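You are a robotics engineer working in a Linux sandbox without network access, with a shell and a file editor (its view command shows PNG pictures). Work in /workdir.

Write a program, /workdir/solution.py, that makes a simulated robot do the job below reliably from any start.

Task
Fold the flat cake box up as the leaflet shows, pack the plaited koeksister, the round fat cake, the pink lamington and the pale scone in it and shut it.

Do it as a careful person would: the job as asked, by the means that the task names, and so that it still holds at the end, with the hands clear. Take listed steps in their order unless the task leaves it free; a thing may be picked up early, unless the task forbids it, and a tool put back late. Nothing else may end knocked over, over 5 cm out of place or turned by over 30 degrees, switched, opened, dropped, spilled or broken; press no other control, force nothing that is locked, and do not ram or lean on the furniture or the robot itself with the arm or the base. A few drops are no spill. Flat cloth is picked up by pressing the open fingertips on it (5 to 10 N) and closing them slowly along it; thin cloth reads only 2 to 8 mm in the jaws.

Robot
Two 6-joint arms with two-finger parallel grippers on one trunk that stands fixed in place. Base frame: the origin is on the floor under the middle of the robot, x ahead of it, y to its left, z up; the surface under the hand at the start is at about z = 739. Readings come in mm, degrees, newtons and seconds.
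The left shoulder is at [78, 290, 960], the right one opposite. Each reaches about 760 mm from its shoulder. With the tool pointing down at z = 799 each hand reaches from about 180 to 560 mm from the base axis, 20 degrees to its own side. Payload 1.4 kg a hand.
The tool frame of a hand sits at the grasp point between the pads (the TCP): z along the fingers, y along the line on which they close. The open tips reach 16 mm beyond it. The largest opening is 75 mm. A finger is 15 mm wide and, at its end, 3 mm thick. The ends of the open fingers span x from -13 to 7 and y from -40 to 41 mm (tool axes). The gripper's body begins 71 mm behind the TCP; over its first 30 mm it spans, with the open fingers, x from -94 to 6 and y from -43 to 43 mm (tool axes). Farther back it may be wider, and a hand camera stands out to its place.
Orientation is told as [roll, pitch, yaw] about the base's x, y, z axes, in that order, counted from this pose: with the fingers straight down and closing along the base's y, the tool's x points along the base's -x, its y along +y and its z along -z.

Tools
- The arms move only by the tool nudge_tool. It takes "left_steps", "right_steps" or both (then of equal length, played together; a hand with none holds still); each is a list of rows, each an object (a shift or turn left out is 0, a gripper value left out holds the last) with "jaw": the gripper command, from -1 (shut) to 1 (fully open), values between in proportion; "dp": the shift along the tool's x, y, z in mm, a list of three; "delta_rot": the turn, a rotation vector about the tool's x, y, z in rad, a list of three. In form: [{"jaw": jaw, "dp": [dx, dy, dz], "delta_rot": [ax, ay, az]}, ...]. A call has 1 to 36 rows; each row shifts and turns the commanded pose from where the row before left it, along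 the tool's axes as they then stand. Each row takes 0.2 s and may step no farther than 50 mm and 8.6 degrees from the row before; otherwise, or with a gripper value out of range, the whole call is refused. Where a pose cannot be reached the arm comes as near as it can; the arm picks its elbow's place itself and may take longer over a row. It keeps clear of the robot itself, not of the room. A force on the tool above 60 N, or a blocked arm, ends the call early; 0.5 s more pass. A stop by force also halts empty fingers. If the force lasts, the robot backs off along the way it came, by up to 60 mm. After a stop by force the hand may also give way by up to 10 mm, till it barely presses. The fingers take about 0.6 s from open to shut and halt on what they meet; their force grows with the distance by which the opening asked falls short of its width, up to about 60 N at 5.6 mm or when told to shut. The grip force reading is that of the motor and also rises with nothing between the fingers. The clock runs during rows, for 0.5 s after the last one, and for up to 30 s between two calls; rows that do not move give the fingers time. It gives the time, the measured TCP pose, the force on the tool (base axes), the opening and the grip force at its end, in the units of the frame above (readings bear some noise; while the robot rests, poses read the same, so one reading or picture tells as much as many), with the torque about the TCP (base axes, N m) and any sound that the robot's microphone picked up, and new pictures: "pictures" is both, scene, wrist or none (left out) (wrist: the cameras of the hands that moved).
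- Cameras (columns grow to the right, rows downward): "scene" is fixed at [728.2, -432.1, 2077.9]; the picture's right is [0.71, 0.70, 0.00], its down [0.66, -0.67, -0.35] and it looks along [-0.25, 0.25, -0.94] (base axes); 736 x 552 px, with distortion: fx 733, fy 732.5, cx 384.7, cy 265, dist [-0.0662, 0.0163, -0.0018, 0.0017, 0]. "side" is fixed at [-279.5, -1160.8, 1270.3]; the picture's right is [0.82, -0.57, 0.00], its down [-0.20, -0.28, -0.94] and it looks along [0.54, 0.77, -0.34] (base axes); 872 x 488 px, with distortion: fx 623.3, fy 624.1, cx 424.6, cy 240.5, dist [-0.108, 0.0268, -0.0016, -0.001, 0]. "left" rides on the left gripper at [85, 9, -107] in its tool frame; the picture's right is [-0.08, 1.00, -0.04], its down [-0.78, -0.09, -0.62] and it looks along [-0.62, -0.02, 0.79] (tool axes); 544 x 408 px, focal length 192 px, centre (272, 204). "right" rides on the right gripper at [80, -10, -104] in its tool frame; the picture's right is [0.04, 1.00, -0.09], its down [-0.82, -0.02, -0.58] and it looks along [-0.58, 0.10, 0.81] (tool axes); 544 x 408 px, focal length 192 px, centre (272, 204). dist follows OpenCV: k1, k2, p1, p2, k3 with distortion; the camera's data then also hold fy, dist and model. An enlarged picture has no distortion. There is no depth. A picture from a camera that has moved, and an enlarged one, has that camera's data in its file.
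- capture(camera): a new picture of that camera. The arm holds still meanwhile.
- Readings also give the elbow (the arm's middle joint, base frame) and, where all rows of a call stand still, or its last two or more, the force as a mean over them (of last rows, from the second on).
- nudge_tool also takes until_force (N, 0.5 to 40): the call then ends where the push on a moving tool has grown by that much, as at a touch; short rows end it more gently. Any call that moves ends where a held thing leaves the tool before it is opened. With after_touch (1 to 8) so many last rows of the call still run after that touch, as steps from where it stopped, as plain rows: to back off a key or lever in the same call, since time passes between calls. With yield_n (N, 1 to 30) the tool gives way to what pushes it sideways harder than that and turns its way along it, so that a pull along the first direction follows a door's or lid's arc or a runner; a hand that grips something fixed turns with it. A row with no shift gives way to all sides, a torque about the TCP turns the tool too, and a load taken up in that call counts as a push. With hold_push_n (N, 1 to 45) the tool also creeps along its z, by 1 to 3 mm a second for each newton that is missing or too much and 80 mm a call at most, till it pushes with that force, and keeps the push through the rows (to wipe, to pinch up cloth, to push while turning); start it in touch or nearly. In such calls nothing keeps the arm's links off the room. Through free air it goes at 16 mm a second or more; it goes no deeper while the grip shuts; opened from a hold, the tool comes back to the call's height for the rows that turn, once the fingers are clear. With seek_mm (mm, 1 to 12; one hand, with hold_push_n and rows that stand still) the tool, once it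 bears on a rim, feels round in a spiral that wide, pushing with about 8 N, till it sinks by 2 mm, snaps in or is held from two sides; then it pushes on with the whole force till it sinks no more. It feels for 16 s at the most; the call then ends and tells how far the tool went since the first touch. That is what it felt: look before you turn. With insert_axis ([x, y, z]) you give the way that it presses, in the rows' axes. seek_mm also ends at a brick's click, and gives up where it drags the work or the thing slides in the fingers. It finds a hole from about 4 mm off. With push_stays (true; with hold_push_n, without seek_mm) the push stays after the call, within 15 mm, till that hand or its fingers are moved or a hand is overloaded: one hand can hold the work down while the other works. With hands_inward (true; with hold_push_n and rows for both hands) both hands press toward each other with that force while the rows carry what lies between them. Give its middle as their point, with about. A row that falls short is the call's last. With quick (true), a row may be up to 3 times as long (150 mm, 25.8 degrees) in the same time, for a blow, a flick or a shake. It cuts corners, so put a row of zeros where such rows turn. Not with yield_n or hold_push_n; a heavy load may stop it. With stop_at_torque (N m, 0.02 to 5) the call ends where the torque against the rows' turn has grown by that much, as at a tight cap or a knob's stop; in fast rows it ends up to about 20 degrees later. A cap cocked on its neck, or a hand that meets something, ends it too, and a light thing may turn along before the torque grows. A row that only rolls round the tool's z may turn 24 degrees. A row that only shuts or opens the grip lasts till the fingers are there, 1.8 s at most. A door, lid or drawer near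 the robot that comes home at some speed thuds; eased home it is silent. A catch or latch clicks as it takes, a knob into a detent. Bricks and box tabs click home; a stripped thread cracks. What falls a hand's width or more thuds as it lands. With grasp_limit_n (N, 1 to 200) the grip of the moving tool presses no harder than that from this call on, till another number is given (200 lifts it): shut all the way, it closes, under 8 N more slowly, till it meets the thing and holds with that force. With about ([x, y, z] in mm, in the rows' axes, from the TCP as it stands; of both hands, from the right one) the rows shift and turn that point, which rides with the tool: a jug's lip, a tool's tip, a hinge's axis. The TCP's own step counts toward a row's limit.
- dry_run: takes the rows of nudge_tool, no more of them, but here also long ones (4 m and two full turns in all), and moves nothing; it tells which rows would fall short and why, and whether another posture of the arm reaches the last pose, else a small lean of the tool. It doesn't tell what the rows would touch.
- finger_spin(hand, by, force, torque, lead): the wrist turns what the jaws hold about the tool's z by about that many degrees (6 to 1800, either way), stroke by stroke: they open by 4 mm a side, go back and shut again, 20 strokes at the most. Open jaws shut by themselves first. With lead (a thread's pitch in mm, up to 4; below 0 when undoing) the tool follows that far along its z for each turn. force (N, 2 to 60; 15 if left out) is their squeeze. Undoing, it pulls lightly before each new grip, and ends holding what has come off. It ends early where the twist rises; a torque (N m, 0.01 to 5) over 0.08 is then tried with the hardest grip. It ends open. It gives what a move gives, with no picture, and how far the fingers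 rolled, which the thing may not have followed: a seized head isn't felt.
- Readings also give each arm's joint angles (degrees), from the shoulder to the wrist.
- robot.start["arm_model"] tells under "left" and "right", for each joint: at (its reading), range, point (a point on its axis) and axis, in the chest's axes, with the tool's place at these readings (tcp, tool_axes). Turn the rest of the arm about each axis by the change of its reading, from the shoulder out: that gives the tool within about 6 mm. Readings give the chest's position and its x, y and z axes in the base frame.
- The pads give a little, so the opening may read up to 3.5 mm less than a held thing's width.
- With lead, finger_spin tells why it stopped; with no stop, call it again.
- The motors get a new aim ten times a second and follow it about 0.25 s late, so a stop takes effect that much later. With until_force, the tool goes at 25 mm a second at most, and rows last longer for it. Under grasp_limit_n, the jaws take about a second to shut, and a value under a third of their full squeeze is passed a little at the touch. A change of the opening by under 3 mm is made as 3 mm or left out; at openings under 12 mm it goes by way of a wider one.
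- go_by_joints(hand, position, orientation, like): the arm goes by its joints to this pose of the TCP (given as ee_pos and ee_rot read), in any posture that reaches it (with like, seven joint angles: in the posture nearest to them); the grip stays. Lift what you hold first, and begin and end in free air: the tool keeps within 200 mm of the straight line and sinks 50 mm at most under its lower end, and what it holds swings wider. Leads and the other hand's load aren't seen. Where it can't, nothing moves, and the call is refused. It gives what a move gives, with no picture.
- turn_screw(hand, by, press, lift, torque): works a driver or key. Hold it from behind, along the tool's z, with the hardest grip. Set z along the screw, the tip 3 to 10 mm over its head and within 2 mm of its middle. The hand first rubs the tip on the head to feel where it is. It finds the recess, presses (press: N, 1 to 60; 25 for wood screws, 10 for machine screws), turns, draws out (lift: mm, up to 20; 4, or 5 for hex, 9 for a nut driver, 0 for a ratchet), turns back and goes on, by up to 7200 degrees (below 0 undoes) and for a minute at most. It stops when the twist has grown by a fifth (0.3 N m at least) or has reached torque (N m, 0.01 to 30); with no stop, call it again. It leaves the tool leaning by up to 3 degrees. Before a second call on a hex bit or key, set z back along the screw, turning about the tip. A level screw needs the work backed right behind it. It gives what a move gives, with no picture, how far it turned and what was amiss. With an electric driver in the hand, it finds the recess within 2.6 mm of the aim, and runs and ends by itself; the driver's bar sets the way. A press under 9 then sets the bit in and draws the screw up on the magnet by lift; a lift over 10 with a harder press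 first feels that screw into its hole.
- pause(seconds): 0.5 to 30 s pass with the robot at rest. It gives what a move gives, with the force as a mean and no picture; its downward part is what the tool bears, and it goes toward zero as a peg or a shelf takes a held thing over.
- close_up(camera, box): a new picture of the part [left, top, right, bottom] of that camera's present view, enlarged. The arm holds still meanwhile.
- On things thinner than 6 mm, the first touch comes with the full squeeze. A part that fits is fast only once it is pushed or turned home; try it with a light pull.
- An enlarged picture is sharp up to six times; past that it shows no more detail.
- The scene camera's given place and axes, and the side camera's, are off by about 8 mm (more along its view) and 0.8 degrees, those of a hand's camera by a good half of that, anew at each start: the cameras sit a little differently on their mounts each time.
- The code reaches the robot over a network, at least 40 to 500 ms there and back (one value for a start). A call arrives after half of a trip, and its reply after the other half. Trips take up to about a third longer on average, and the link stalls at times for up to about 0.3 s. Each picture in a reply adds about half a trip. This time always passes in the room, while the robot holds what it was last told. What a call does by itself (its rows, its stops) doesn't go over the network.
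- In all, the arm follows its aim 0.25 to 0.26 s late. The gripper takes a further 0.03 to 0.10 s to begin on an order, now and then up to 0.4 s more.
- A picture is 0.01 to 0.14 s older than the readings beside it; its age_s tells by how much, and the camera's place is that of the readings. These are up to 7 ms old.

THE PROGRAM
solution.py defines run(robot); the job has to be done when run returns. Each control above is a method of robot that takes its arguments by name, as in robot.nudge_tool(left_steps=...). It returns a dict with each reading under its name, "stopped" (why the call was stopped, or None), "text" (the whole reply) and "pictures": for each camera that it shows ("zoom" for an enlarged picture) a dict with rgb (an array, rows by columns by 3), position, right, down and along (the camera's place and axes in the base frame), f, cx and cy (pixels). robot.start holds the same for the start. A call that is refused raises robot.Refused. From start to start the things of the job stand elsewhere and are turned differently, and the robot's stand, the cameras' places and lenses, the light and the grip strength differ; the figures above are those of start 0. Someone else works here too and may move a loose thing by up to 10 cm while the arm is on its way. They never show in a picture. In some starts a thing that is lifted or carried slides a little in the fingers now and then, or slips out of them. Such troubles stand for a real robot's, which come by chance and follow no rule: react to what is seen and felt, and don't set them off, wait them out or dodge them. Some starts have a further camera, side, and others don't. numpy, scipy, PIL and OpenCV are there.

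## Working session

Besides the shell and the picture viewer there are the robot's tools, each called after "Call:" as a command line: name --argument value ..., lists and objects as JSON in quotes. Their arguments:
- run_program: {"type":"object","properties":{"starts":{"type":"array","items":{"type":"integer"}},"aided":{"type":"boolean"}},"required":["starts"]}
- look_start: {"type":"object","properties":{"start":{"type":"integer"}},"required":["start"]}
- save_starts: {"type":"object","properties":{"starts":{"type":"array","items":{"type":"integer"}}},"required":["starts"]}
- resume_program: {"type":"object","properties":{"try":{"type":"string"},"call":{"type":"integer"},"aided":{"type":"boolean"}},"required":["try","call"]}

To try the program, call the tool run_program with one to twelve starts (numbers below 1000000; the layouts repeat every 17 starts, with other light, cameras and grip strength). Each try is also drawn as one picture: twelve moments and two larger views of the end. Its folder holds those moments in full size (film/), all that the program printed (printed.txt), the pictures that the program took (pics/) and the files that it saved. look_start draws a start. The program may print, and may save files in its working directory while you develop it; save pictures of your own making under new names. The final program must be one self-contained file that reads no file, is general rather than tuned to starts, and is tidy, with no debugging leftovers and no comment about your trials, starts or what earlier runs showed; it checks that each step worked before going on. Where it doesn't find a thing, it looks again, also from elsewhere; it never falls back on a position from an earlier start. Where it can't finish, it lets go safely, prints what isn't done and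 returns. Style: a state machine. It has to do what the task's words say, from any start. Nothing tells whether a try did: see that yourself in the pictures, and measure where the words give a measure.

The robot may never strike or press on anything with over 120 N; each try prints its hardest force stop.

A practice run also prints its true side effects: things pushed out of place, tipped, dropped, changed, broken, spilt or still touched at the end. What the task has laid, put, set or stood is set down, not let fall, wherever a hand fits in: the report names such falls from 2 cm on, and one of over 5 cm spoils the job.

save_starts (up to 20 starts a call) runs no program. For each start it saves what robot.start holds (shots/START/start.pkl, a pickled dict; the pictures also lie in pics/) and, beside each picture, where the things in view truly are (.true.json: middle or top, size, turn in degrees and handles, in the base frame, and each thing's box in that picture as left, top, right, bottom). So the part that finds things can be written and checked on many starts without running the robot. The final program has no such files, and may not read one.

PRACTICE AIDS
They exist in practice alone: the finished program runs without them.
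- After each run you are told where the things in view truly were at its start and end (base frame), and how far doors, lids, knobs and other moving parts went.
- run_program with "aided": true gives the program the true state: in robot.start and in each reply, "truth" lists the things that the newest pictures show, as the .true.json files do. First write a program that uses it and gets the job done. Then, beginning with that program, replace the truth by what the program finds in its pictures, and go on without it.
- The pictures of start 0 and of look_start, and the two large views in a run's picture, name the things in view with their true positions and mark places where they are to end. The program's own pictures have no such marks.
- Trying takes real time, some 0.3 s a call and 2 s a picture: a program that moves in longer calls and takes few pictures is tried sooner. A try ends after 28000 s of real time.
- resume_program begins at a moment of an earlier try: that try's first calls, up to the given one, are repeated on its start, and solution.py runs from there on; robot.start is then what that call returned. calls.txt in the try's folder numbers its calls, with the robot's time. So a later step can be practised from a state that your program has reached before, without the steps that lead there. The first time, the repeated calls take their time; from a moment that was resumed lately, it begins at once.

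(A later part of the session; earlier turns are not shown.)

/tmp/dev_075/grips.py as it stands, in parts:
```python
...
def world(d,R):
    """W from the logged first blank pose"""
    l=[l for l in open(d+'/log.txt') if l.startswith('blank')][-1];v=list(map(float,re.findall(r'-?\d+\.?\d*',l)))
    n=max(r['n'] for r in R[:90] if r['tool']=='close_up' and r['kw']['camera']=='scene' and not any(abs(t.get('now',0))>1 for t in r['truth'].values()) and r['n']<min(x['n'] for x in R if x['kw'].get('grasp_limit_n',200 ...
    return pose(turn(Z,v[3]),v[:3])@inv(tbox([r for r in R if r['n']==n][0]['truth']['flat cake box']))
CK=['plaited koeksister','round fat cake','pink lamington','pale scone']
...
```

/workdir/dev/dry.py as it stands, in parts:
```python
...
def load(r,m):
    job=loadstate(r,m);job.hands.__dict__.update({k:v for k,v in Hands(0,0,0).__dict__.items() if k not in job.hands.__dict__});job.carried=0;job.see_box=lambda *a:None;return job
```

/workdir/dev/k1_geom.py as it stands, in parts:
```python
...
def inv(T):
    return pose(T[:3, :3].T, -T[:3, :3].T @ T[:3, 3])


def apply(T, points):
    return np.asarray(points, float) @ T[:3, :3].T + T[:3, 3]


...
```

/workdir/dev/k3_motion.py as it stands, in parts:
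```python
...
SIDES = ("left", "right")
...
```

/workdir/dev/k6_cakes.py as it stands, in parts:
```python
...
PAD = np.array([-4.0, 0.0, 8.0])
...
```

```bash
cd /workdir; cat dev/k3_motion.py
```

```text
# ---------------------------------------------------------------- moving the arms

SIDES = ("left", "right")
TIP = np.array([0.5, 0.0, 16.0])
SHUT, FULL_OPENING, FULL_GRIP = 3.0, 75.0, 200
JOINT_GIVE = np.degrees(1 / np.array([80.0, 80.0, 80.0, 12.0, 12.0, 11.0]))
JOINT_PLAY = np.array([0.1, 0.37, 0.25, 0.25, 0.27, 0.2])
LOOKOUT_BEARINGS = {"left": (-40, -20, 0), "right": (-100, -75, -50, -25, 0, 25)}
LINK_BALLS = 23
PLATFORM_CORNER = np.array([168.0, 873.0])
ERROR_MEAN = np.r_[np.zeros(6), 0.05, 0.04, 0.45, 0.6, 0, 0, 0, 0, -0.8, 0, np.zeros(6)]
ERROR_SPREAD = np.r_[0.3, 0.7, 0.7, 2, 2, 3, 0.03, 0.03, 0.15, 0.3, 15, 15, 10, 0.4, 0.7, 1.5, 3, 3, 3, 0.35, 0.35, 0.35]

# A place on a hand's way: its true pose, its opening (None: as before), and the force with which a part of it pushes.
Step = namedtuple("Step", "pose opening force part", defaults=(None, (0, 0, 0), TIP))
Block = namedtuple("Block", "pose half")


class Trouble(Exception):
    """A step did not work out."""


class OutOfReach(Trouble):
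    """A step wasn't begun, as the arm can't take it."""


class GaveWay(Trouble):
    """A move was given up, as it was ended early time and again."""


def attitude(back, pitch=0.0, roll=0.0):
    """Tool axes with the camera side toward the bearing back; pitch swings the tips away from that side."""
    return turn(Z, back + 180) @ TOOL_DOWN @ turn(X, roll) @ turn(Y, -pitch)


def placed(R, point, part=TIP):
    """The tool pose that puts this part of the hand at the point."""
    return pose(R, np.asarray(point, float) - R @ part)


def withdrawn(step, distance):
    return Step(shifted(step.pose, -distance * step.pose[:3, 2]), step.opening)


def above(step, height):
    return Step(shifted(step.pose, height * Z), step.opening)


def block_gap(balls, blocks):
    if not blocks:
        return np.inf
    poses, halves = map(np.array, zip(*blocks))
    over = np.abs((balls[None, :, :3] - poses[:, None, :3, 3]) @ poses[:, :3, :3]) - halves[:, None]
    return (np.linalg.norm(np.maximum(over, 0), axis=2) + np.minimum(over.max(2), 0) - balls[:, 3]).min()


def hidden(eye, balls, points):
    """Which of the points the balls hide from the eye."""
    rays, middles = unit(points - eye), balls[:, :3] - eye
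    along = rays @ middles.T
    return ((along > balls[:, 3]) & ((middles ** 2).sum(1) - along ** 2 < balls[:, 3] ** 2)).any(1)


class Arm:
    """One arm: what it reads, what it was last told, and how its readings differ from the truth."""

    def __init__(self, side, reply):
        self.side = side
        self.note(reply)
        self.opening = FULL_OPENING
        self.play, self.droop = JOINT_PLAY, np.zeros(6)
        self.halt()
        self.sure = True
        self.told_mount = inv(self.reading) @ View(reply["pictures"][side]).pose
        self.sightings, self.tips = [], []
        self.set_errors(np.zeros(len(ERROR_SPREAD)))

    def set_errors(self, errors):
        """Joint offsets, sag of the joints, and misplacement of the arm's foot and of its camera."""
        self.errors = errors
        values = ERROR_MEAN + errors * ERROR_SPREAD
        self.offsets, self.sag = values[:6], np.r_[0, values[6:10], 0]
        self.foot = pose(p=ARM_FOOT[self.side]) @ small_pose(values[10:16]) @ pose(p=-ARM_FOOT[self.side])
        self.mount = self.told_mount @ small_pose(values[16:22])

    def note(self, reply):
        R = Rotation.from_euler("xyz", reply[self.side + "_ee_rot"], degrees=True).as_matrix() @ TOOL_DOWN
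        self.reading = pose(R, reply[self.side + "_ee_pos"])
        self.q = inverse(self.side, self.reading)[0]
        self.force = np.array(reply[self.side + "_wrist_force"], float)
        self.width, self.grip = reply[self.side + "_width"], reply[self.side + "_grasp_force"]

    def halt(self):
        """After a stop, the motors aim at where they are."""
        self.command, self.aim, self.lead = self.reading, self.q, np.zeros(6)

    def true(self, q, load=0.0):
        """The true pose of the tool at these joint readings."""
        return self.foot @ forward(self.side, q + self.offsets + self.sag * (weight_torques(self.side, q) - load))[0]

    @property
    def pose(self):
        return self.true(self.q, (self.aim - self.q) / JOINT_GIVE)

    def joints(self, step):
        """The joint readings to aim at for a step, and their least distance from a limit."""
        true = inv(self.foot) @ step.pose
        q, margin = inverse(self.side, true)
        aim = free = q - self.offsets - self.sag * weight_torques(self.side, q)
        if np.any(step.force):
            _, points, axes = forward(self.side, q)
            aim = free + (JOINT_GIVE + self.sag) * (np.cross(axes, apply(true, step.part) - points) @ step.force) / 1000
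        spare = min((np.minimum(aim, free) - JOINT_LOW).min(), (JOINT_HIGH - np.maximum(aim, free)).min())
        return np.clip(aim, JOINT_LOW, JOINT_HIGH), spare if margin > -6 else min(spare, margin)

    def aim_at(self, step):
        if self.joints(Step(step.pose))[1] < -5:
            raise Trouble("the %s arm can't reach %s" % (self.side, step.pose[:3, 3].round()))
        return self.joints(step)[0]

    def row(self, aim, opening):
        """The row that takes the joints to aim, leading each by what its friction holds back."""
        self.lead = np.clip(self.lead + 1.5 * (aim - self.aim), self.droop - self.play, self.droop + self.play)
        command = forward(self.side, aim + self.lead)[0]
        step = inv(self.command) @ command
        self.command, self.aim, self.opening = command, aim, opening
        return {"dp": step[:3, 3].tolist(), "delta_rot": log_rot(step[:3, :3]).tolist(),
                "jaw": float(np.clip(2 * opening / FULL_OPENING - 1, -1, 1))}

    def balls(self, q, opening):
        true = q + self.offsets + self.sag * weight_torques(self.side, q)
        balls = arm_balls(self.side, true, hand_balls(opening, self.mount))
        return np.c_[apply(self.foot, balls[:, :3]), balls[:, 3]]

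    def body_gap(self, balls):
        """How far the arm keeps from the plate that it stands on, and its hand from its upper link."""
        over = apply(inv(self.foot), balls[:-8, :3])[:, ::2] - PLATFORM_CORNER
        return min((np.linalg.norm(np.maximum(over, 0), axis=1) + np.minimum(over.max(1), 0) - balls[:-8, 3]).min(),
                   2 * ball_gap(balls[:-LINK_BALLS], balls[-8:]))


class Rig:
    """Both arms and the cameras."""

    def __init__(self, robot):
        self.robot = robot
        self.reply, self.clicks = robot.start, 0
        self.arms = {side: Arm(side, robot.start) for side in SIDES}
        self.left, self.right = self.arms["left"], self.arms["right"]
        self.cameras = {name: View(robot.start["pictures"][name]) for name in ("scene", *SIDES)}

    def other(self, arm):
        return self.left if arm is self.right else self.right

    def call(self, tool, **arguments):
        try:
            reply = getattr(self.robot, tool)(**arguments)
        except self.robot.Refused as refusal:
            log('REFUSED',refusal)
            raise Trouble("%s was refused: %s" % (tool, refusal)) from refusal
        self.clicks += sum(line.count("click") for line in reply["text"].splitlines() if line.startswith("heard"))
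        if "left_ee_pos" in reply:
            self.reply = reply
            for arm in self.arms.values():
                arm.note(reply)
        return reply

    def play(self, arm, stops, speed, rest=0, tries=4, **options):
        """Take an arm through stops (six joints and the opening), at no more than speed mm a row.

        What gives way between the jaws ends a call early; both arms then go on from where they were."""
        path = [np.r_[arm.aim, arm.opening]]
        for stop in stops:
            fine = np.linspace(path[-1], stop, 9)
            poses = [forward(arm.side, q)[0] for q in fine]
            costs = np.cumsum([0] + [max(np.divide(gap(a, b), (speed, min(7.2, speed / 2)))) + 1e-6
                                     for a, b in zip(poses, poses[1:])])
            shares = np.interp(np.linspace(0, costs[-1], int(costs[-1]) + 2)[1:], costs, np.linspace(0, 1, 9))
            path += list(fine[0] + shares[:, None] * (stop - fine[0]))
        path = path[1:] + path[-1:] * rest
        other = self.other(arm)
        other_stop = np.r_[other.aim, other.opening]
        for first in range(0, len(path), 36):
            rows = [arm.row(stop[:6], stop[6]) for stop in path[first:first + 36]]
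            reply = self.call("nudge_tool", **{arm.side + "_steps": rows}, **options)
            if reply["stopped"]:
                for halted in (arm, other):
                    halted.halt()
                    self.settle(halted)
                gave_way = re.search(r"row (\d+).*left the tool", reply["stopped"])
                if not gave_way:
                    raise Trouble(reply["stopped"])
                self.play(other, [other_stop], 20)
                if not tries:
                    raise GaveWay("what the jaws hold keeps giving way")
                return self.play(arm, path[first + int(gave_way[1]) - 1:], speed, tries=tries - 1, **options)
            if "out of reach" in reply["text"]:
                self.settle(arm)
                raise Trouble("the %s arm fell short" % arm.side)

    def move(self, arm, steps, speed=25.0, opening=None, rest=0, **options):
        """Take a hand through steps along straight lines; an opening given here holds from the start and for all."""
        if opening is not None:
            arm.opening = opening
        elif steps and (steps[0].opening or 0) > arm.width:
            arm.opening = arm.width
        stops = [np.r_[arm.aim, arm.opening]]
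        for step in steps:
            a, b = forward(arm.side, stops[-1])[0], forward(arm.side, arm.aim_at(step))[0]
            count = int(max(np.divide(gap(a, b), (0.97 * speed, 0.97 * min(7.2, speed / 2))))) + 1
            goal = step.opening if opening is None and step.opening is not None else stops[-1][6]
            stops += [np.r_[inverse(arm.side, blend(a, b, s))[0], stops[-1][6] + s * (goal - stops[-1][6])]
                      for s in np.arange(1, count + 1) / count]
        self.play(arm, stops[1:] or stops, speed, rest, **options)

    def guide(self, arm, steps, strain=30.0, **options):
        """Take a hand through steps against a light load, making up each time for how far it has stayed behind."""
        boost = arm.aim - arm.q
        for step in steps:
            goal = arm.aim_at(step)
            self.play(arm, [np.r_[goal + boost, arm.opening if step.opening is None else step.opening]], 12, **options)
            boost += 0.8 * (goal - arm.q)
            log('  strain',gap(forward(arm.side, arm.aim)[0], arm.reading)[0],'lag',gap(forward(arm.side, goal)[0], arm.reading)[0])
            if gap(forward(arm.side, goal + boost)[0], arm.reading)[0] > strain:
                self.play(arm, [np.r_[arm.q, arm.opening]], 12)
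                raise Trouble("something holds the %s hand back" % arm.side)

    def settle(self, arm):
        """After a call that was cut short, the motors may aim elsewhere than was thought; have them aim at where the hand is."""
        here, q, arm.sure = arm.reading, arm.q, False
        place = {key: list(self.reply[arm.side + name]) for key, name in
                 (("position", "_ee_pos"), ("orientation", "_ee_rot"), ("like", "_joint angles"))}
        with contextlib.suppress(Trouble):
            self.call("go_by_joints", hand=arm.side, **place)
            arm.command, arm.aim, arm.lead, arm.sure = here, q, np.zeros(6), True

    def wait(self, seconds):
        self.call("pause", seconds=seconds)

    def look(self, name, points=None):
        """A new picture from a camera, enlarged to the part that shows these points."""
        camera = self.cameras[name]
        if name in SIDES:
            camera.pose = self.arms[name].pose @ self.arms[name].mount
        if points is None:
            picture = self.call("capture", camera=name)["pictures"][name]
        else:
            size = np.array(camera.rgb.shape[1::-1])
            pixels = np.clip(camera.project(points), 0, size)
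            half = size / 2 * max(0.15, (np.ptp(pixels, axis=0) / size).max())
            middle = np.clip((pixels.min(0) + pixels.max(0)) / 2, half, size - half)
            part = np.r_[middle - half, middle + half].round().astype(int).tolist()
            picture = self.call("close_up", camera=name, box=part)["pictures"]["zoom"]
        view = View(picture, camera.palette)
        view.pose = camera.pose
        return view


class Room:
    """What the arms must keep clear of, and the ways round it."""

    MARGIN = 22.0

    def __init__(self, rig, box):
        self.rig, self.box = rig, box
        self.fixtures = {}
        self.random = np.random.default_rng(0)

    def blocks(self, without=()):
        return [block for name, block in {**self.fixtures, **self.box.blocks()}.items() if name not in without]

    def gauge(self, arm, opening, without=()):
        """A function that tells how far the arm, at given joints, is from everything but the named panels."""
        other = self.rig.other(arm)
        neighbour = other.balls(other.q, other.width)
        neighbour = neighbour[(neighbour[:, 3] > 6) | (np.arange(len(neighbour)) % 4 == 0)]
        blocks = self.blocks(without)

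        def clearance(q):
            balls = arm.balls(q, opening)
            return min(block_gap(balls, blocks), (balls[:, 2] - balls[:, 3]).min() - self.box.pose[2, 3],
                       ball_gap(balls, neighbour) - 10, arm.body_gap(balls) - 5)
        return clearance

    def detours(self, arm, start, goal):
        """Lists of joint stops between start and goal, the plainest first; the wrist keeps off the first joint's axis."""
        def raised(q, height, back=0):
            T = forward(arm.side, q)[0]
            return inverse(arm.side, shifted(T, height * Z - back * T[:3, 2] * (1, 1, 0)))[0]

        yield []
        for height in (35, 70, 120, 190):
            yield [raised((start + goal) / 2, height)]
            yield [raised(start, height)]
            yield [raised(goal, height)]
            yield [raised(start, height), raised(goal, height)]
            yield [raised(goal, 0, height)]
            yield [raised(goal, height, height), raised(goal, 0, height)]
        for _ in range(150):
            stops = [raised(q, self.random.uniform(0, 200)) + self.random.normal(0, (15, 15, 15, 25, 25, 20)) for q in (start, goal)]
            if all((forward(arm.side, q)[1][4] - ARM_FOOT[arm.side]) @ heading(q[0]) > 90 for q in stops):
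                yield stops

    def route(self, arm, goal, opening):
        """Joint stops that lead to the goal; the margin tapers off toward ends that are close to something.

        Early on the way, the jaws may still be as they are now."""
        def clearance(q, early):
            return min(gauge(q) for gauge in gauges[:1 + early])

        gauges = [self.gauge(arm, opening)] + [self.gauge(arm, arm.width)] * bool(abs(arm.width - opening) > 8)
        ends = np.array([clearance(arm.aim, True), clearance(goal, False)])
        best = (-np.inf, None)
        for vias in self.detours(arm, arm.aim, goal):
            stops = np.array([arm.aim, *(np.clip(q, JOINT_LOW + 2, JOINT_HIGH - 2) for q in vias), goal])
            lengths = np.cumsum([0, *np.linalg.norm(np.diff(stops, axis=0) * (6, 4, 5, 3, 3, 2), axis=1)])
            worst = np.inf
            for s in self.random.permutation(np.arange(8, lengths[-1], 16)):
                need = min(self.MARGIN, *(ends - 3 + 0.15 * np.maximum(np.array([s, lengths[-1] - s]) - 40, 0)))
                worst = min(worst, clearance(np.array([np.interp(s, lengths, joint) for joint in stops.T]), s < 180) - need)
                if worst <= best[0]:
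                    break
            if worst > best[0]:
                best = (worst, stops[1:])
            if worst >= 0:
                break
        if best[0] < -10:
            raise Trouble("the %s arm finds no free way" % arm.side)
        return best[1]

    def go(self, arm, step, speed=42.0, **options):
        """Take a hand through free air to a step, slowing down at the end."""
        opening = arm.opening if step.opening is None else step.opening
        *stops, goal = self.route(arm, arm.aim_at(step), opening or arm.width)
        back = [arm.aim, *stops][-1] - goal
        stops += [goal + back * min(0.5, degrees / (np.abs(back).max() + 1e-9)) for degrees in (3, 1, 0)]
        arm.opening = opening
        self.rig.play(arm, [np.r_[q, opening] for q in stops], speed, **options)
        if not arm.sure:
            arm.halt()
            self.rig.settle(arm)
            self.rig.move(arm, [step])

    def let_go(self, arm):
        """Stop pushing, open the jaws as far as the fixtures allow, and draw the hand back from whatever it is at."""
        if self.gauge(arm, arm.width)(arm.q) < 12:
            here = Step(arm.pose)
            way = [here] * 4 + [withdrawn(here, 35), above(withdrawn(here, 35), 35)]
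            roomy = block_gap(arm.balls(arm.q, FULL_OPENING), list(self.fixtures.values())) > 5
            self.rig.move(arm, [step for step in way if arm.joints(step)[1] > -5], 15,
                          FULL_OPENING if roomy else min(FULL_OPENING, arm.width + 15))

    def ease(self, arm, steps, without=()):
        """How comfortably the arm can take these steps; below 0 it can't. The fingers may touch anything."""
        plans = [arm.joints(step) for step in steps]
        ease = min(margin for _, margin in plans)
        if ease < 0:
            return ease - 100
        other = self.rig.other(arm)
        neighbour = other.balls(other.q, other.width)
        blocks = self.blocks(without)
        raised = [block for block in blocks if block.pose[2, 3] > self.box.pose[2, 3] + 2 * CARD]
        for step, (aim, _) in zip(steps, plans):
            balls, asked = (arm.balls(q, step.opening or 0) for q in (arm.joints(Step(step.pose))[0], aim))
            fingers, body = np.split(balls, [2 * len(FINGER_BALLS)])
            ease = min(ease, max(0.5, 8 + block_gap(fingers, raised)))
            ease = min(ease, arm.body_gap(balls) - 6, arm.body_gap(asked) - 6, ball_gap(balls, neighbour) - 12,
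                       ball_gap(asked[-LINK_BALLS:], neighbour[-LINK_BALLS:]) - 35,
                       2 * block_gap(body, blocks) - 4, 2 * ((body[:, 2] - body[:, 3]).min() - self.box.pose[2, 3]) - 10)
        return ease

    def lookout(self, arm, points, bearings=None):
        """A step to wait at, where the arm hides few of the points from the scene camera and its own camera shows many."""
        camera, eye = self.rig.cameras[arm.side], self.rig.cameras["scene"].pose[:3, 3]
        choices = []
        for towards, out, z, swing, pitch in itertools.product(bearings or LOOKOUT_BEARINGS[arm.side], (170, 240), (935, 1010),
                                                               (-70, -35, 0, 35, 70), (5, 30)):
            T = placed(attitude(towards + 180 + swing, pitch), ARM_FOOT[arm.side] * (1, 1, 0) + out * heading(towards) + z * Z)
            step = Step(arm.foot @ T, FULL_OPENING)
            q, margin = arm.joints(step)
            if margin > 5:
                balls, lens = arm.balls(q, FULL_OPENING), step.pose @ arm.mount
                seen = camera.shows(camera.project(points, lens), 12) & ~hidden(lens[:3, 3], balls + (0, 0, 0, 2), points)
                choices.append((seen.mean() - 4 * hidden(eye, balls + (0, 0, 0, 15), points).mean()
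                                - np.linalg.norm(lens[:3, 3] - points.mean(0)) / 1000 - np.abs(q - arm.aim).max() / 500, step))
        for _, step in sorted(choices, key=lambda choice: -choice[0]):
            if self.gauge(arm, FULL_OPENING)(arm.joints(step)[0]) > 30:
                return step
        raise Trouble("the %s arm has no room to stand aside" % arm.side)
```

```bash
cd /workdir; cat dev/off.py; cat dev/dbg.py; cat /tmp/g.py; cat /tmp/g3.py
```

```text
import glob,json,pickle,time,sys,os
for _f in sorted(glob.glob('/workdir/dev/k[0-9]*_*.py')): exec(compile(open(_f).read(),_f,'exec'))
from PIL import Image
np.set_printoptions(suppress=True,linewidth=170,precision=2)
def loadpic(p):
    c=json.load(open(p+'.json'));c['rgb']=np.array(Image.open(p+'.png').convert('RGB'));return c
def truth(s):
    T={}
    for f in glob.glob(f'/workdir/shots/{s}/pics/*.true.json'):
        for t in json.load(open(f))['things']: T[t['name']]=t
    return T
def start(s): return pickle.load(open(f'/workdir/shots/{s}/start.pkl','rb'))
def montage(ims,n,w,out='/workdir/pics/m.png',g=0.75):
    ims=[cv2.resize(np.clip(i,0,255).astype(np.uint8),(w,int(w*i.shape[0]/i.shape[1])),interpolation=cv2.INTER_AREA) for i in ims]
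    h=max(i.shape[0] for i in ims);W=np.zeros((h*((len(ims)+n-1)//n),n*w,3),np.uint8)
    for k,i in enumerate(ims): W[(k//n)*h:(k//n)*h+i.shape[0],(k%n)*w:(k%n+1)*w]=i
    Image.fromarray((255*(W/255)**g).astype(np.uint8)).save(out)
def rundir(d):
    d=str(d).replace(':','_start');return sorted(glob.glob(f'/workdir/runs/{d}*'))[0]
def loadrun(d):
    """records of a run; those with a picture get 'pic' (path) """
    d=rundir(d)
    R=pickle.load(open(d+'/rec.pkl','rb'));fs=sorted(f[:-4] for f in glob.glob(d+'/pics/*.png'))
    rs=[r for r in R if r['tool'] in('capture','close_up')]
    for r,f in zip(rs[::-1],fs[::-1]): r['pic']=f
    return R
def tbox(b): return pose(turn(Z,b['yaw']-180),np.array(b['centre'])-[0,0,1.5])
def loadstate(run,label):
    """job at a mark of a run (classes from the current library)"""
    import io,base64,zlib
    d=rundir(run);n,s=pickle.load(open(d+'/marks.pkl','rb'))[label]
    class J: pass
    class U(pickle.Unpickler):
        def persistent_load(s,p): return None if p[0] in('robot','reply') else globals().get(p[1],J) if p[0]=='class' else np.zeros(p[1],np.float32)
    return U(io.BytesIO(zlib.decompress(base64.b64decode(s)))).load()[0]
def log(*a): pass
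def why(room,arm,step,without=()):
    aim,m=arm.joints(step);o=room.rig.other(arm);nb=o.balls(o.q,o.width);b=arm.balls(aim,step.opening or 0);body=b[2*len(FINGER_BALLS):]
    bl=room.blocks(without)
    return f"q{aim.round().astype(int)} m{m:.0f} plat{arm.body_gap(b):.0f} oth{ball_gap(b,nb):.0f} blk{block_gap(body,bl):.0f} tab{(body[:,2]-body[:,3]).min()-room.box.pose[2,3]:.0f}"
def looks(): return pickle.load(open('/workdir/dev/looks.pkl','rb'))
def views_of(L):
    out=[]
    for p,(T,c,t) in zip(L['pics'],L['views']):
        v=View(loadpic(p),Palette(c,t));v.pose=T;out.append(v)
    return out
def box_of(pf,z=None):
    b=Box(pf[0].copy());b.folds.update(pf[1])
    if z is not None: b.pose[2,3]=z
    return b
def overlay(v,b,col=(255,255,0),im=None):
    im=np.ascontiguousarray(v.rgb.copy()) if im is None else im
    for n,T in b.frames().items():
        cv2.polylines(im,[(v.project(apply(T,lifted(PANELS[n][3],CARD/2)))*16).round().astype(np.int32)],True,col,1,cv2.LINE_8,4)
    return im
AB={'near side':'nS','far side':'fS','near front ear':'nFE','far front ear':'fFE','near back ear':'nBE','far back ear':'fBE','front':'F','top':'T','inner':'I','back':'B','lid':'L','near wing':'nW','far wing':'fW','flap':'Fl'}
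def fstr(f): return ' '.join(f'{AB[k]}{f[k]:.0f}' for k in AB if abs(f.get(k,0))>.9)

import pickle as _pk, io as _io, base64 as _b64, zlib as _zl, time as _tm
np.set_printoptions(suppress=True, linewidth=200, precision=1)
_LOG=[];_REC=[];_TRUTH={};_MARKS={};_N=[0];_CAMS={};_STATE=_STATES=_CASE=None
def log(*a):
    t=' '.join(f'{x:.1f}' if isinstance(x,float) else str(x) for x in a)
    if t.startswith('  ') and _LOG: _LOG[-1]+=t[1:]
    else: _LOG.append(t)
def flush():
    open('log.txt','w').write('\n'.join(_LOG)+'\n');_pk.dump(_REC,open('rec.pkl','wb'));_pk.dump(_MARKS,open('marks.pkl','wb'))
_SHORT={'front wall':'front','wall top':'top','inner wall':'inner','back wall':'back','lid':'lid','lid flap':'flap','right side':'near side','left side':'far side','right front ear':'near front ear','left front ear':'far front ear','right back ear':'near back ear','left back ear':'far back ear','right lid wing':'near wing','left lid wing':'far wing'}
_AB={'near side':'nS','far side':'fS','near front ear':'nFE','far front ear':'fFE','near back ear':'nBE','far back ear':'fBE','front':'F','top':'T','inner':'I','back':'B','lid':'L','near wing':'nW','far wing':'fW','flap':'Fl'}
_call0=Rig.call
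def true_box():
    b=_TRUTH['flat cake box'];return pose(turn(Z,b['yaw']-180),np.array(b['centre'])-[0,0,1.5])
def true_folds():
    f={v:_TRUTH['flat cake box '+k]['now'] for k,v in _SHORT.items() if 'flat cake box '+k in _TRUTH}
    if 'lid' in f and _TRUTH['flat cake box lid'].get('n',0)>_TRUTH.get('flat cake box back wall',{}).get('n',-1):
        p=apply(inv(true_box()),_TRUTH['flat cake box lid']['centre']);a=f['lid']
        f['back']=round(np.degrees(np.arctan2(p[2]-1.5,-81.5-p[1])-np.arctan2(76*sind(a),51.2+76*cosd(a))),1)
    return f
_SHOWN={}
def _call(self,tool,**kw):
    r=_call0(self,tool,**kw);_N[0]+=1
    tr={t['name']:dict(t,n=_N[0]) for t in (r.get('truth') or [])};_TRUTH.update(tr)
    _REC.append(dict(n=_N[0],t=r.get('t'),tool=tool,kw={k:v for k,v in kw.items() if 'steps' not in k},truth=dict(_TRUTH),fresh=list(tr),text=r['text'],arms={s:dict(q=a.q,aim=a.aim,lead=a.lead,pose=a.pose,mount=a.mount,force=a.force,width=a.width,errors=a.errors) for s,a in self.arms.items()}))
    if tool not in('capture','close_up'):
        s=f"#{_N[0]} t{r['t']:.0f}"
        B=getattr(globals().get('job'),'W',np.eye(4))@true_box() if 'flat cake box' in _TRUTH else job.box.pose if getattr(globals().get('job'),'box',None) else np.eye(4)
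        for h,a in self.arms.items():
            if h+'_steps' not in kw and a.grip>2 and a.width>3: s+=f" ({h[0]} w{a.width:.0f} g{a.grip:.0f})"
            if h+'_steps' in kw or kw.get('hand')==h: s+=f" {h[0]}{apply(inv(B)@a.pose,TIP).round().astype(int)} F{(a.force@B[:3,:3]).round().astype(int)} w{a.width:.0f}"+(f" g{a.grip:.0f}" if a.grip>1 else '')
        if 'flat cake box' in tr:
            b=tr['flat cake box'];u=f" |{b['centre'][0]:.0f},{b['centre'][1]:.0f} y{wrap(b['yaw']-180):.0f}"+(f" TILT{b['tilt']}" if b.get('tilt') else '')
            if _SHOWN.get('box')!=u: s+=u;_SHOWN['box']=u
        for k,v in true_folds().items():
            if abs(v-_SHOWN.get(k,0))>0.9: s+=f" {_AB[k]}{v:.0f}";_SHOWN[k]=v
        if r['stopped']: s+=' STOP:'+str(r['stopped'])[:60]
        for l in r['text'].split('\n'):
            if 'sound' in l or 'heard' in l or 'short' in l: s+=' !'+l[:80]
        log(' '.join(s.split()).replace('[ ','['))
    return r
Rig.call=_call
def mark(label):
    class P(_pk.Pickler):
        def persistent_id(s,o):
            if o is job.rig.robot: return ('robot',)
            if o is job.rig.reply: return ('reply',)
            if isinstance(o,type) and o.__module__==__name__: return ('class',o.__name__)
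            if isinstance(o,np.ndarray) and o.ndim==3 and o.size>100000: return ('zeros',o.shape)
    f=_io.BytesIO();P(f).dump((job,_TRUTH,_CAMS,_N[0]));_MARKS[label]=(_N[0],_b64.b64encode(_zl.compress(f.getvalue())).decode());log('==',label,_N[0],'cpu',_tm.process_time(),__import__('resource').getrusage(0).ru_maxrss>>10);flush()
def restore(robot):
    global job
    class U(_pk.Unpickler):
        def persistent_load(s,p): return robot if p[0]=='robot' else robot.start if p[0]=='reply' else globals()[p[1]] if p[0]=='class' else np.zeros(p[1],np.float32)
    job,t,c,_N[0]=U(_io.BytesIO(_zl.decompress(_b64.b64decode(_STATE)))).load();_TRUTH.update(t);_CAMS.update(c)
    for a in job.rig.arms.values():
        if 'left_ee_pos' in robot.start: a.note(robot.start)
def snap(cam='side',at=(0,0,30),size=420):
    v=_CAMS[cam];p=apply(true_box() if _TRUTH else job.box.pose,at);c=v.project(p);h=size/2*v.focal[0]/np.linalg.norm(p-v.pose[:3,3]);S=np.array(v.rgb.shape[1::-1]);d=h*S/S[0]
    c=np.clip(c,d,S-d);return job.rig.look(cam,np.r_[c-d,c+d])
def run(robot):
    import traceback
    global _STATE,_CASE
    if _STATES: now=robot.pause(seconds=0.5)['t'];_CASE,_STATE=_STATES[min(_STATES,key=lambda t:abs(t-now))]
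    try:
        if _STATE: restore(robot);_N[0]+=1;log('CASE',_CASE)
        else: _CAMS.update({k:View(v) for k,v in robot.start['pictures'].items()})
        _TRUTH.update({t['name']:t for t in (robot.start.get('truth') or [])})
        main(robot)
    except Exception: log(traceback.format_exc());print(traceback.format_exc()[-300:])
    finally:
        try: mark('end')
        finally: flush()
exec(open('/workdir/dev/grips.py').read().replace("__name__=='__main__'","0"))
for run in sys.argv[1:]:
  for d in sorted(glob.glob(f'/workdir/runs/{run}_start*')):
    if not os.path.exists(d+'/rec.pkl'): continue
    R=pickle.load(open(d+'/rec.pkl','rb'));W=world(d,R);print(d[14:])
    for i,r in enumerate(R):
        if r['kw'].get('grasp_limit_n',9)<=3:
            h=min(SIDES,key=lambda h:r['arms'][h]['width']);a=r['arms'][h]
            k,p=min(((k,apply(inv(a['pose'])@W,r['truth'][k]['centre'])-PAD) for k in CK),key=lambda x:np.linalg.norm(x[1]))
            dz=(W@np.r_[r['truth'][k]['centre'],1])[:3]-apply(a['pose'],PAD);f=unit(a['pose'][:3,0]*(1,1,0))
            last=not any(x['kw'].get('grasp_limit_n',9)<=3 for x in R[i+1:i+3])
            g=lambda x:f"{x['arms'][h]['width']:.1f}/{float(re.search(h+'_grasp_force: (.*)',x['text'])[1]):.1f}" if h+'_grasp_force' in x['text'] else ''
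            print(f"  #{r['n']} {k.split()[1][:3]} {np.array(r['truth'][k]['size']).round()} {dz@f:+.0f},{dz[2]:+.0f}",g(R[i-1]),'>',*[g(x) for x in R[i:i+(4 if last else 1)]])
exec(open('/workdir/dev/grips.py').read().replace("__name__=='__main__'","0"))
from collections import defaultdict
S=defaultdict(list)
for run in sys.argv[1:]:
  for d in sorted(glob.glob(f'/workdir/runs/{run}_start*')):
    if not os.path.exists(d+'/rec.pkl'): continue
    R=pickle.load(open(d+'/rec.pkl','rb'));W=world(d,R)
    for i,r in enumerate(R):
        if r['kw'].get('grasp_limit_n',9)<=3 and not any(x['kw'].get('grasp_limit_n',9)<=3 for x in R[i+1:i+3]):
            h=min(SIDES,key=lambda h:r['arms'][h]['width']);a=r['arms'][h]
            k,p=min(((k,apply(inv(a['pose'])@W,r['truth'][k]['centre'])-PAD) for k in CK),key=lambda x:np.linalg.norm(x[1]))
            dz=(W@np.r_[r['truth'][k]['centre'],1])[:3]-apply(a['pose'],PAD)
            w=[x['arms'][h]['width'] for x in R[i:i+4]];roll=abs(np.degrees(np.arcsin(a['pose'][2,1])))
            lost=[j for j,x in enumerate(R[i:i+4]) if 'left the tool' in x['text']]
            dy=wrap(4*(r['truth'][k]['yaw']-bearing(a['pose'][:,1])))/4
            S[k].append((round(roll),f"{roll:.0f}:{dz[2]:+.0f}"+(f"[LOST {d[14:17]}:{d[23:]} call{lost} {re.findall('row (.)',R[i+lost[0]]['text'])[:1] if lost else ''} dy{dy:.0f}]" if lost or min(w)<15 else '')))
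for k,v in S.items(): print(k,*[s for _,s in sorted(v)])
```

```bash
cd /workdir; python3 /tmp/g.py 085 2>&1 | cut -c1-150; python3 /tmp/g3.py 085
```

```text
085_start210
  #515 fat [51. 51. 27.] -4,-6 74.8/0.0 > 43.3/1.3 43.3/1.7 43.3/2.0 43.3/1.8
  #532 lam [48. 42. 25.] -5,-2 68.0/0.1 > 39.5/2.1 39.5/2.4 39.5/1.9 39.3/0.9
  #564 sco [51. 51. 25.] -6,-1 74.3/0.1 > 46.0/2.2 46.0/2.0 46.0/2.3 46.0/2.0
  #596 koe [93. 33. 19.] +1,-4 53.5/0.0 > 31.7/1.8 31.7/1.4 1.1/0.1 0.0/40.8
085_start213
  #541 fat [49. 49. 27.] -3,+3 71.0/0.0 > 44.9/2.2 44.9/2.4 44.9/1.5 44.9/2.0
  #558 sco [53. 53. 26.] +1,+2 74.8/0.0 > 49.9/1.2 49.9/1.3 49.9/0.8 50.1/0.9
  #575 lam [46. 40. 27.] -1,+3 67.0/0.1 > 41.5/2.1 41.5/3.3 41.5/2.7 41.7/3.3
  #592 koe [89. 31. 22.] -6,+1 49.6/0.0 > 27.0/5.1 27.0/5.4 27.0/5.4 27.0/5.5
085_start216
  #624 fat [54. 54. 29.] -6,-4 74.9/0.1 > 50.3/2.4 50.3/2.3 50.3/1.0 50.3/2.1
  #641 fat [54. 54. 29.] +1,+3 74.9/0.1 > 51.5/2.0 51.5/2.8 51.5/2.5 51.5/2.5
  #658 lam [47. 41. 27.] -4,+1 67.1/0.1 > 45.2/2.0 45.2/2.3 45.2/2.4 45.2/2.3
  #675 koe [84. 30. 19.] -6,-2 49.9/0.0 > 28.5/2.5 28.5/1.9 28.5/2.5 28.5/2.3
  #707 sco [50. 50. 26.] -7,-1 74.9/0.1 > 48.4/2.6 48.4/2.3 48.4/2.5 48.4/2.0
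085_start222
  #540 sco [51. 51. 28.] -8,+5 70.6/0.1 > 45.3/2.4 45.3/2.6 45.3/2.5 45.3/2.3
  #557 koe [91. 32. 20.] -6,-1 49.9/0.1 > 27.8/3.9 27.8/4.5 27.8/4.4 27.8/3.3
  #588 fat [53. 53. 28.] -4,-2 75.0/0.0 > 43.9/3.3 43.9/3.1 43.9/3.7 43.9/3.4
  #605 lam [48. 42. 29.] -4,+4 66.7/0.1 > 45.1/1.6 45.1/1.6 45.1/1.6 45.1/1.8
085_start223
  #553 fat [52. 52. 27.] -2,-2 75.0/0.0 > 48.5/2.3 48.5/2.4 48.5/2.6 48.6/2.5
  #570 sco [49. 49. 26.] -2,+3 71.5/0.0 > 43.0/6.0 43.1/6.2 43.1/5.5 43.2/5.7
  #587 lam [44. 38. 25.] -3,+1 63.0/0.0 > 42.4/1.8 42.4/2.1 42.4/1.6 42.4/1.8
085_start224
  #553 sco [48. 48. 26.] -4,-0 75.1/0.0 > 43.8/3.3 43.8/3.4 43.8/2.9 43.5/3.4
  #582 fat [57. 57. 27.] -3,-1 74.5/0.1 > 52.8/0.7
  #584 fat [57. 57. 27.] -5,-1 74.8/0.0 > 49.3/3.5 49.3/3.3 49.3/3.4 49.3/3.0
  #601 lam [45. 39. 28.] +1,+5 67.0/0.1 > 36.5/2.3 36.5/2.3 36.8/2.9 36.5/2.2
  #647 koe [92. 32. 20.] -2,-4 51.9/0.1 > 29.0/4.1 29.0/4.2 29.0/3.8 29.0/4.3
085_start225
  #570 fat [55. 55. 28.] +2,+3 74.5/0.2 > 48.3/3.2 48.3/2.9 48.3/2.8 48.3/2.9
  #587 sco [49. 49. 28.] +3,+4 71.0/0.1 > 46.2/0.4
  #589 sco [49. 49. 28.] +4,+4 71.0/0.0 > 42.4/4.7 42.4/4.5 42.4/4.0 42.4/3.8
  #606 lam [43. 37. 26.] +2,+3 62.9/0.1 > 41.3/1.0 41.3/1.4 41.3/1.6 41.3/2.3
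  #623 koe [86. 30. 20.] +0,-1 50.0/0.1 > 28.4/1.8 28.4/1.7 28.4/2.1 28.6/3.2
085_start226
  #558 fat [55. 55. 28.] -0,+3 74.9/0.0 > 50.4/2.0 50.4/2.2 50.4/1.6 50.4/1.9
  #573 sco [47. 47. 26.] -4,-2 74.6/0.0 > 43.2/2.4 43.2/2.2 43.2/2.4 43.2/2.9
  #589 lam [45. 39. 26.] -2,-2 68.1/0.0 > 42.4/2.4 42.4/2.8 42.4/2.6 42.4/3.1
  #605 koe [94. 33. 20.] -3,-1 49.4/0.2 > 30.7/2.1 30.7/1.7 30.7/1.7 30.9/1.9
085_start227
  #641 fat [51. 51. 27.] -3,-4 75.0/0.0 > 44.6/5.5 44.7/5.3 44.7/5.1 44.7/5.2
  #658 fat [51. 51. 27.] +0,+4 70.9/0.0 > 49.1/0.9 49.1/1.2 49.1/0.7 49.1/0.6
  #673 lam [48. 42. 25.] -2,-2 68.6/0.0 > 46.7/4.8 46.8/4.5 46.7/4.2 46.7/4.7
  #705 sco [51. 51. 25.] -3,-1 74.5/0.1 > 50.1/2.3 50.1/2.4 50.1/2.2 50.1/2.8
  #737 koe [93. 33. 19.] -1,-4 52.6/0.0 > 32.2/3.4 32.2/3.4 32.2/3.5 32.2/2.4
085_start228
  #524 fat [53. 53. 27.] -3,-2 74.9/0.0 > 47.2/1.8 47.6/1.9 47.6/1.3 47.2/1.7
  #541 lam [46. 40. 27.] +3,+1 67.1/0.1 > 41.7/2.4 41.7/2.6 41.7/3.2 41.3/2.1
  #558 koe [89. 31. 19.] +0,+1 49.5/0.1 > 30.8/2.6 30.8/2.4 30.8/3.0 30.8/3.0
  #590 sco [51. 51. 27.] +5,-0 74.9/0.0 > 56.6/1.1 29.2/0.0 0.0/6.7 0.0/6.5
  #607 sco [51. 51. 27.] +3,-1 71.0/0.1 > 58.1/1.4 30.0/0.0 0.4/0.1 0.4/0.1
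  #624 sco [51. 51. 27.] +5,-0 71.0/0.1 > 55.4/1.7 44.5/2.4 44.5/1.8 44.5/2.4
round fat cake 0:+3 0:+3 0:+3 0:+3 0:+4 6:-1 6:-2 6:-2 12:-2 12:-4 12:-4 12:-6
pink lamington 0:+1 0:+1 0:+1 0:+3 0:+3 0:+4 0:+5 6:-2 6:-2 6:-2
pale scone 0:+2 0:+3 0:+4 0:+5 0:-1 1:-0 1:-0[LOST 085:228 call[]  dy-43] 1:-1[LOST 085:228 call[]  dy-45] 6:-0 6:-1 6:-1 6:-2
plaited koeksister 0:+1 0:-1 0:-1 0:-1 0:-2 1:+1 6:-4 12:-4 12:-4[LOST 085:210 call[2] ['2'] dy1]
```

```bash
cd /workdir; cat > /tmp/k.py <<'EOF'
exec(open('/workdir/dev/grips.py').read().replace("__name__=='__main__'","0"))
for run in sys.argv[1:]:
  for d in sorted(glob.glob(f'/workdir/runs/{run}_start*')):
    if not os.path.exists(d+'/rec.pkl'): continue
    R=pickle.load(open(d+'/rec.pkl','rb'));W=world(d,R)
    for i,r in enumerate(R):
        if r['kw'].get('grasp_limit_n',9)<=3 and not any(x['kw'].get('grasp_limit_n',9)<=3 for x in R[i+1:i+3]):
            h=min(SIDES,key=lambda h:r['arms'][h]['width']);a=r['arms'][h]
            k,p=min(((k,apply(inv(a['pose'])@W,r['truth'][k]['centre'])-PAD) for k in CK),key=lambda x:np.linalg.norm(x[1]))
            s=[]
            for x in R[i:i+4]:
                t=x['truth'][k];s.append(str((apply(inv(x['arms'][h]['pose'])@W,t['centre'])-PAD).round().astype(int))+(f"t{t['tilt']:.0f}" if t.get('tilt') else '')+('' if k in x['fresh'] else '?'))
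            print(d[14:17],d[23:],k.split()[1][:3],*s)
EOF
python3 /tmp/k.py 085 | sort -k3,3 | sed 's/  */ /g'; python3 - <<'EOF'
import pickle
R=pickle.load(open('/workdir/runs/085_start210/rec.pkl','rb'))
for r in R:
    if r['n'] in (596,597,598): print(r['truth']['plaited koeksister']); 
    if r['n']==598: print(r['text'][:900])
EOF
```

```text
085 210 fat [0 4 8] [0 3 8] [3 3 7] [0 2 7]
085 213 fat [-4 0 -2] [-4 -1 -2] [-3 -1 -4]t11 [-3 -2 -2]t11
085 216 fat [ 0 0 -3] [ 0 0 -3] [ 0 0 -3]t5 [ 0 0 -4]t6
085 216 fat [-3 -1 7] [-4 -1 6]t1 [0 1 4]t1 [1 1 4]
085 222 fat [-3 0 4]t1 [-2 -1 5]t1 [0 1 5]t1 [-1 0 4]t1
085 223 fat [-1 -1 3] [-1 -1 3] [ 0 -1 1]t1 [ 0 -2 3]t1
085 224 fat [-4 0 4]t1 [-3 1 5]t1 [-4 0 4]t1 [-4 -1 5]t1
085 225 fat [ 0 -2 -4] [ 0 -3 -3] [-2 1 -3]t1 [-2 1 -2]t1
085 226 fat [-2 -4 -2] [-3 -3 -2]t1 [-3 -1 -1]t9 [-3 -1 0]t9
085 227 fat [ 0 -2 6] [-1 -1 8]t1 [1 1 7]t1 [-1 1 6]t1
085 227 fat [-1 -1 -4] [-1 0 -4] [ 0 0 -5] [ 0 1 -4]
085 228 fat [-1 4 4] [-1 2 4]t1 [-1 2 3] [-1 2 2]
085 210 koe [ 1 -1 4]t1 [ 1 -1 5] [15 17 75] [14 17 75]
085 213 koe [-6 1 1]t1 [-6 -1 3]t1 [-5 -1 0]t1 [-4 0 1]t1
085 216 koe [-4 4 4] [-5 3 5] [-3 2 4] [-3 1 4]
085 222 koe [-5 0 4] [-5 -1 3] [-5 1 5] [-6 1 4]
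085 224 koe [ 1 -1 4] [ 1 -1 5] [0 0 5]t11 [0 0 4]t9
085 225 koe [0 3 1] [0 3 1] [-3 0 1]t1 [-2 0 1]
085 226 koe [-2 -2 2] [-3 -1 2] [-1 2 1] [-1 2 2]
085 227 koe [0 1 4] [1 0 5]t1 [1 2 4]t15 [2 1 4]t14
085 228 koe [ 0 0 -1] [-1 -1 0]t1 [-4 1 -1]t1 [-3 1 0]
085 210 lam [-3 0 5] [-2 0 5] [-2 2 5]t6 [-2 1 3]t3
085 213 lam [-2 0 -2] [-2 -1 -1] [-1 -1 -2] [ 0 0 -2]
085 216 lam [-4 -3 1] [-4 -3 2] [ 0 2 -1]t1 [ 0 2 -1]
085 222 lam [-6 0 -1] [-6 -1 -1] [-4 2 0] [-5 2 0]
085 223 lam [-3 0 1] [-1 0 5]t3 [-1 0 4]t3 [-2 -1 5]
085 224 lam [-1 0 -5] [-1 -1 -5]t1 [0 0 5]t1 [0 1 4]
085 225 lam [ 0 -2 -4] [ 0 -2 -4] [-2 1 -4] [-3 0 -2]
085 226 lam [-1 1 3] [-1 2 3] [0 3 2] [1 2 2]
085 227 lam [-1 0 3] [-1 0 5]t1 [2 2 3] [1 1 2]
085 228 lam [ 2 1 -2] [ 1 -1 -1]t1 [ 0 1 -1]t1 [ 0 1 -1]
085 210 sco [-5 0 4] [-4 1 4] [-2 0 2]t1 [-2 1 2]
085 213 sco [-1 1 -2] [-3 0 -1]t1 [-1 -1 -2]t1 [-1 -2 -2]
085 216 sco [-6 1 4] [-5 0 4] [1 2 2]t1 [0 2 0]t1
085 222 sco [-9 0 0] [-8 -1 0]t1 [-7 2 1] [-8 2 0]
085 223 sco [-3 -1 -2] [-3 -1 -2] [-5 0 -1]t1 [-5 0 -1]
085 224 sco [-3 -2 2] [-3 -2 3] [-3 1 4]t1 [-3 1 3]t1
085 225 sco [ 2 1 -5] [ 2 1 -5] [-2 1 -3]t1 [-2 1 -4]
085 226 sco [-2 2 4] [-2 3 4] [-1 2 3] [-3 1 3]
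085 227 sco [-2 0 3] [-2 0 4]t1 [-1 1 2]t1 [-1 1 3]
085 228 sco [ 3 -3 -1] [20 4 65] [ 501 181 -161] [ 500 182 -161]
085 228 sco [ 5 -2 -2] [ 8 0 15]t2 [ 7 1 14]t2 [ 6 2 10]
085 228 sco [ 5 -2 -2] [20 6 65] [ 500 183 -161] [ 499 183 -162]
{'name': 'plaited koeksister', 'centre': [625.0, 293.0, 763.0], 'size': [93.0, 33.0, 19.0], 'yaw': -69.0, 'tilt': 1, 'foot_top_z': [753.0, 772.0], 'n': 596}
{'name': 'plaited koeksister', 'centre': [610.0, 293.0, 831.0], 'size': [93.0, 33.0, 19.0], 'yaw': -69.0, 'tilt': 0, 'foot_top_z': [821.0, 840.0], 'n': 597}
{'name': 'plaited koeksister', 'centre': [397.0, -104.0, 762.0], 'size': [93.0, 33.0, 19.0], 'yaw': 131.0, 'tilt': 0, 'foot_top_z': [752.0, 771.0], 'n': 598}
t: 1478.8
left_ee_pos: [384.5, -111.4, 853.1]
left_ee_rot: [-3.0, -17.7, -50.3]
left_wrist_force: [5.2, -7.5, 0.6]
left_moment: [0.04, 0.05, 0.05]
left_width: 1.1
left_grasp_force: 0.1
left_joint angles: [50.8, 56.7, 0.0, 49.3, 56.3, 87.2, 0.5]
left_elbow: [211.9, 113.9, 1105.1]
right_ee_pos: [209.3, -502.5, 950.9]
right_ee_rot: [-4.8, -28.3, 24.7]
right_wrist_force: [0.2, -0.3, 0.8]
right_moment: [-0.01, 0.0, -0.02]
right_width: 74.8
right_grasp_force: 0.0
right_joint angles: [-62.5, -10.3, 0.0, 120.6, 62.7, 62.2, -84.2]
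right_elbow: [47.7, -276.0, 1219.9]
left joints allow a turn about the tool's z of: [120.0, -120.0]
chest position: [0.1, 0.1, 960.0]
chest axes: [[1.0, 0.0, 0.0], [0.0, 1.0, 0.0], [0.0, 0.0, 1.0]]
stopped in row 24 (left hand): the held thing left the tool; the commanded pose is now the measured one
```

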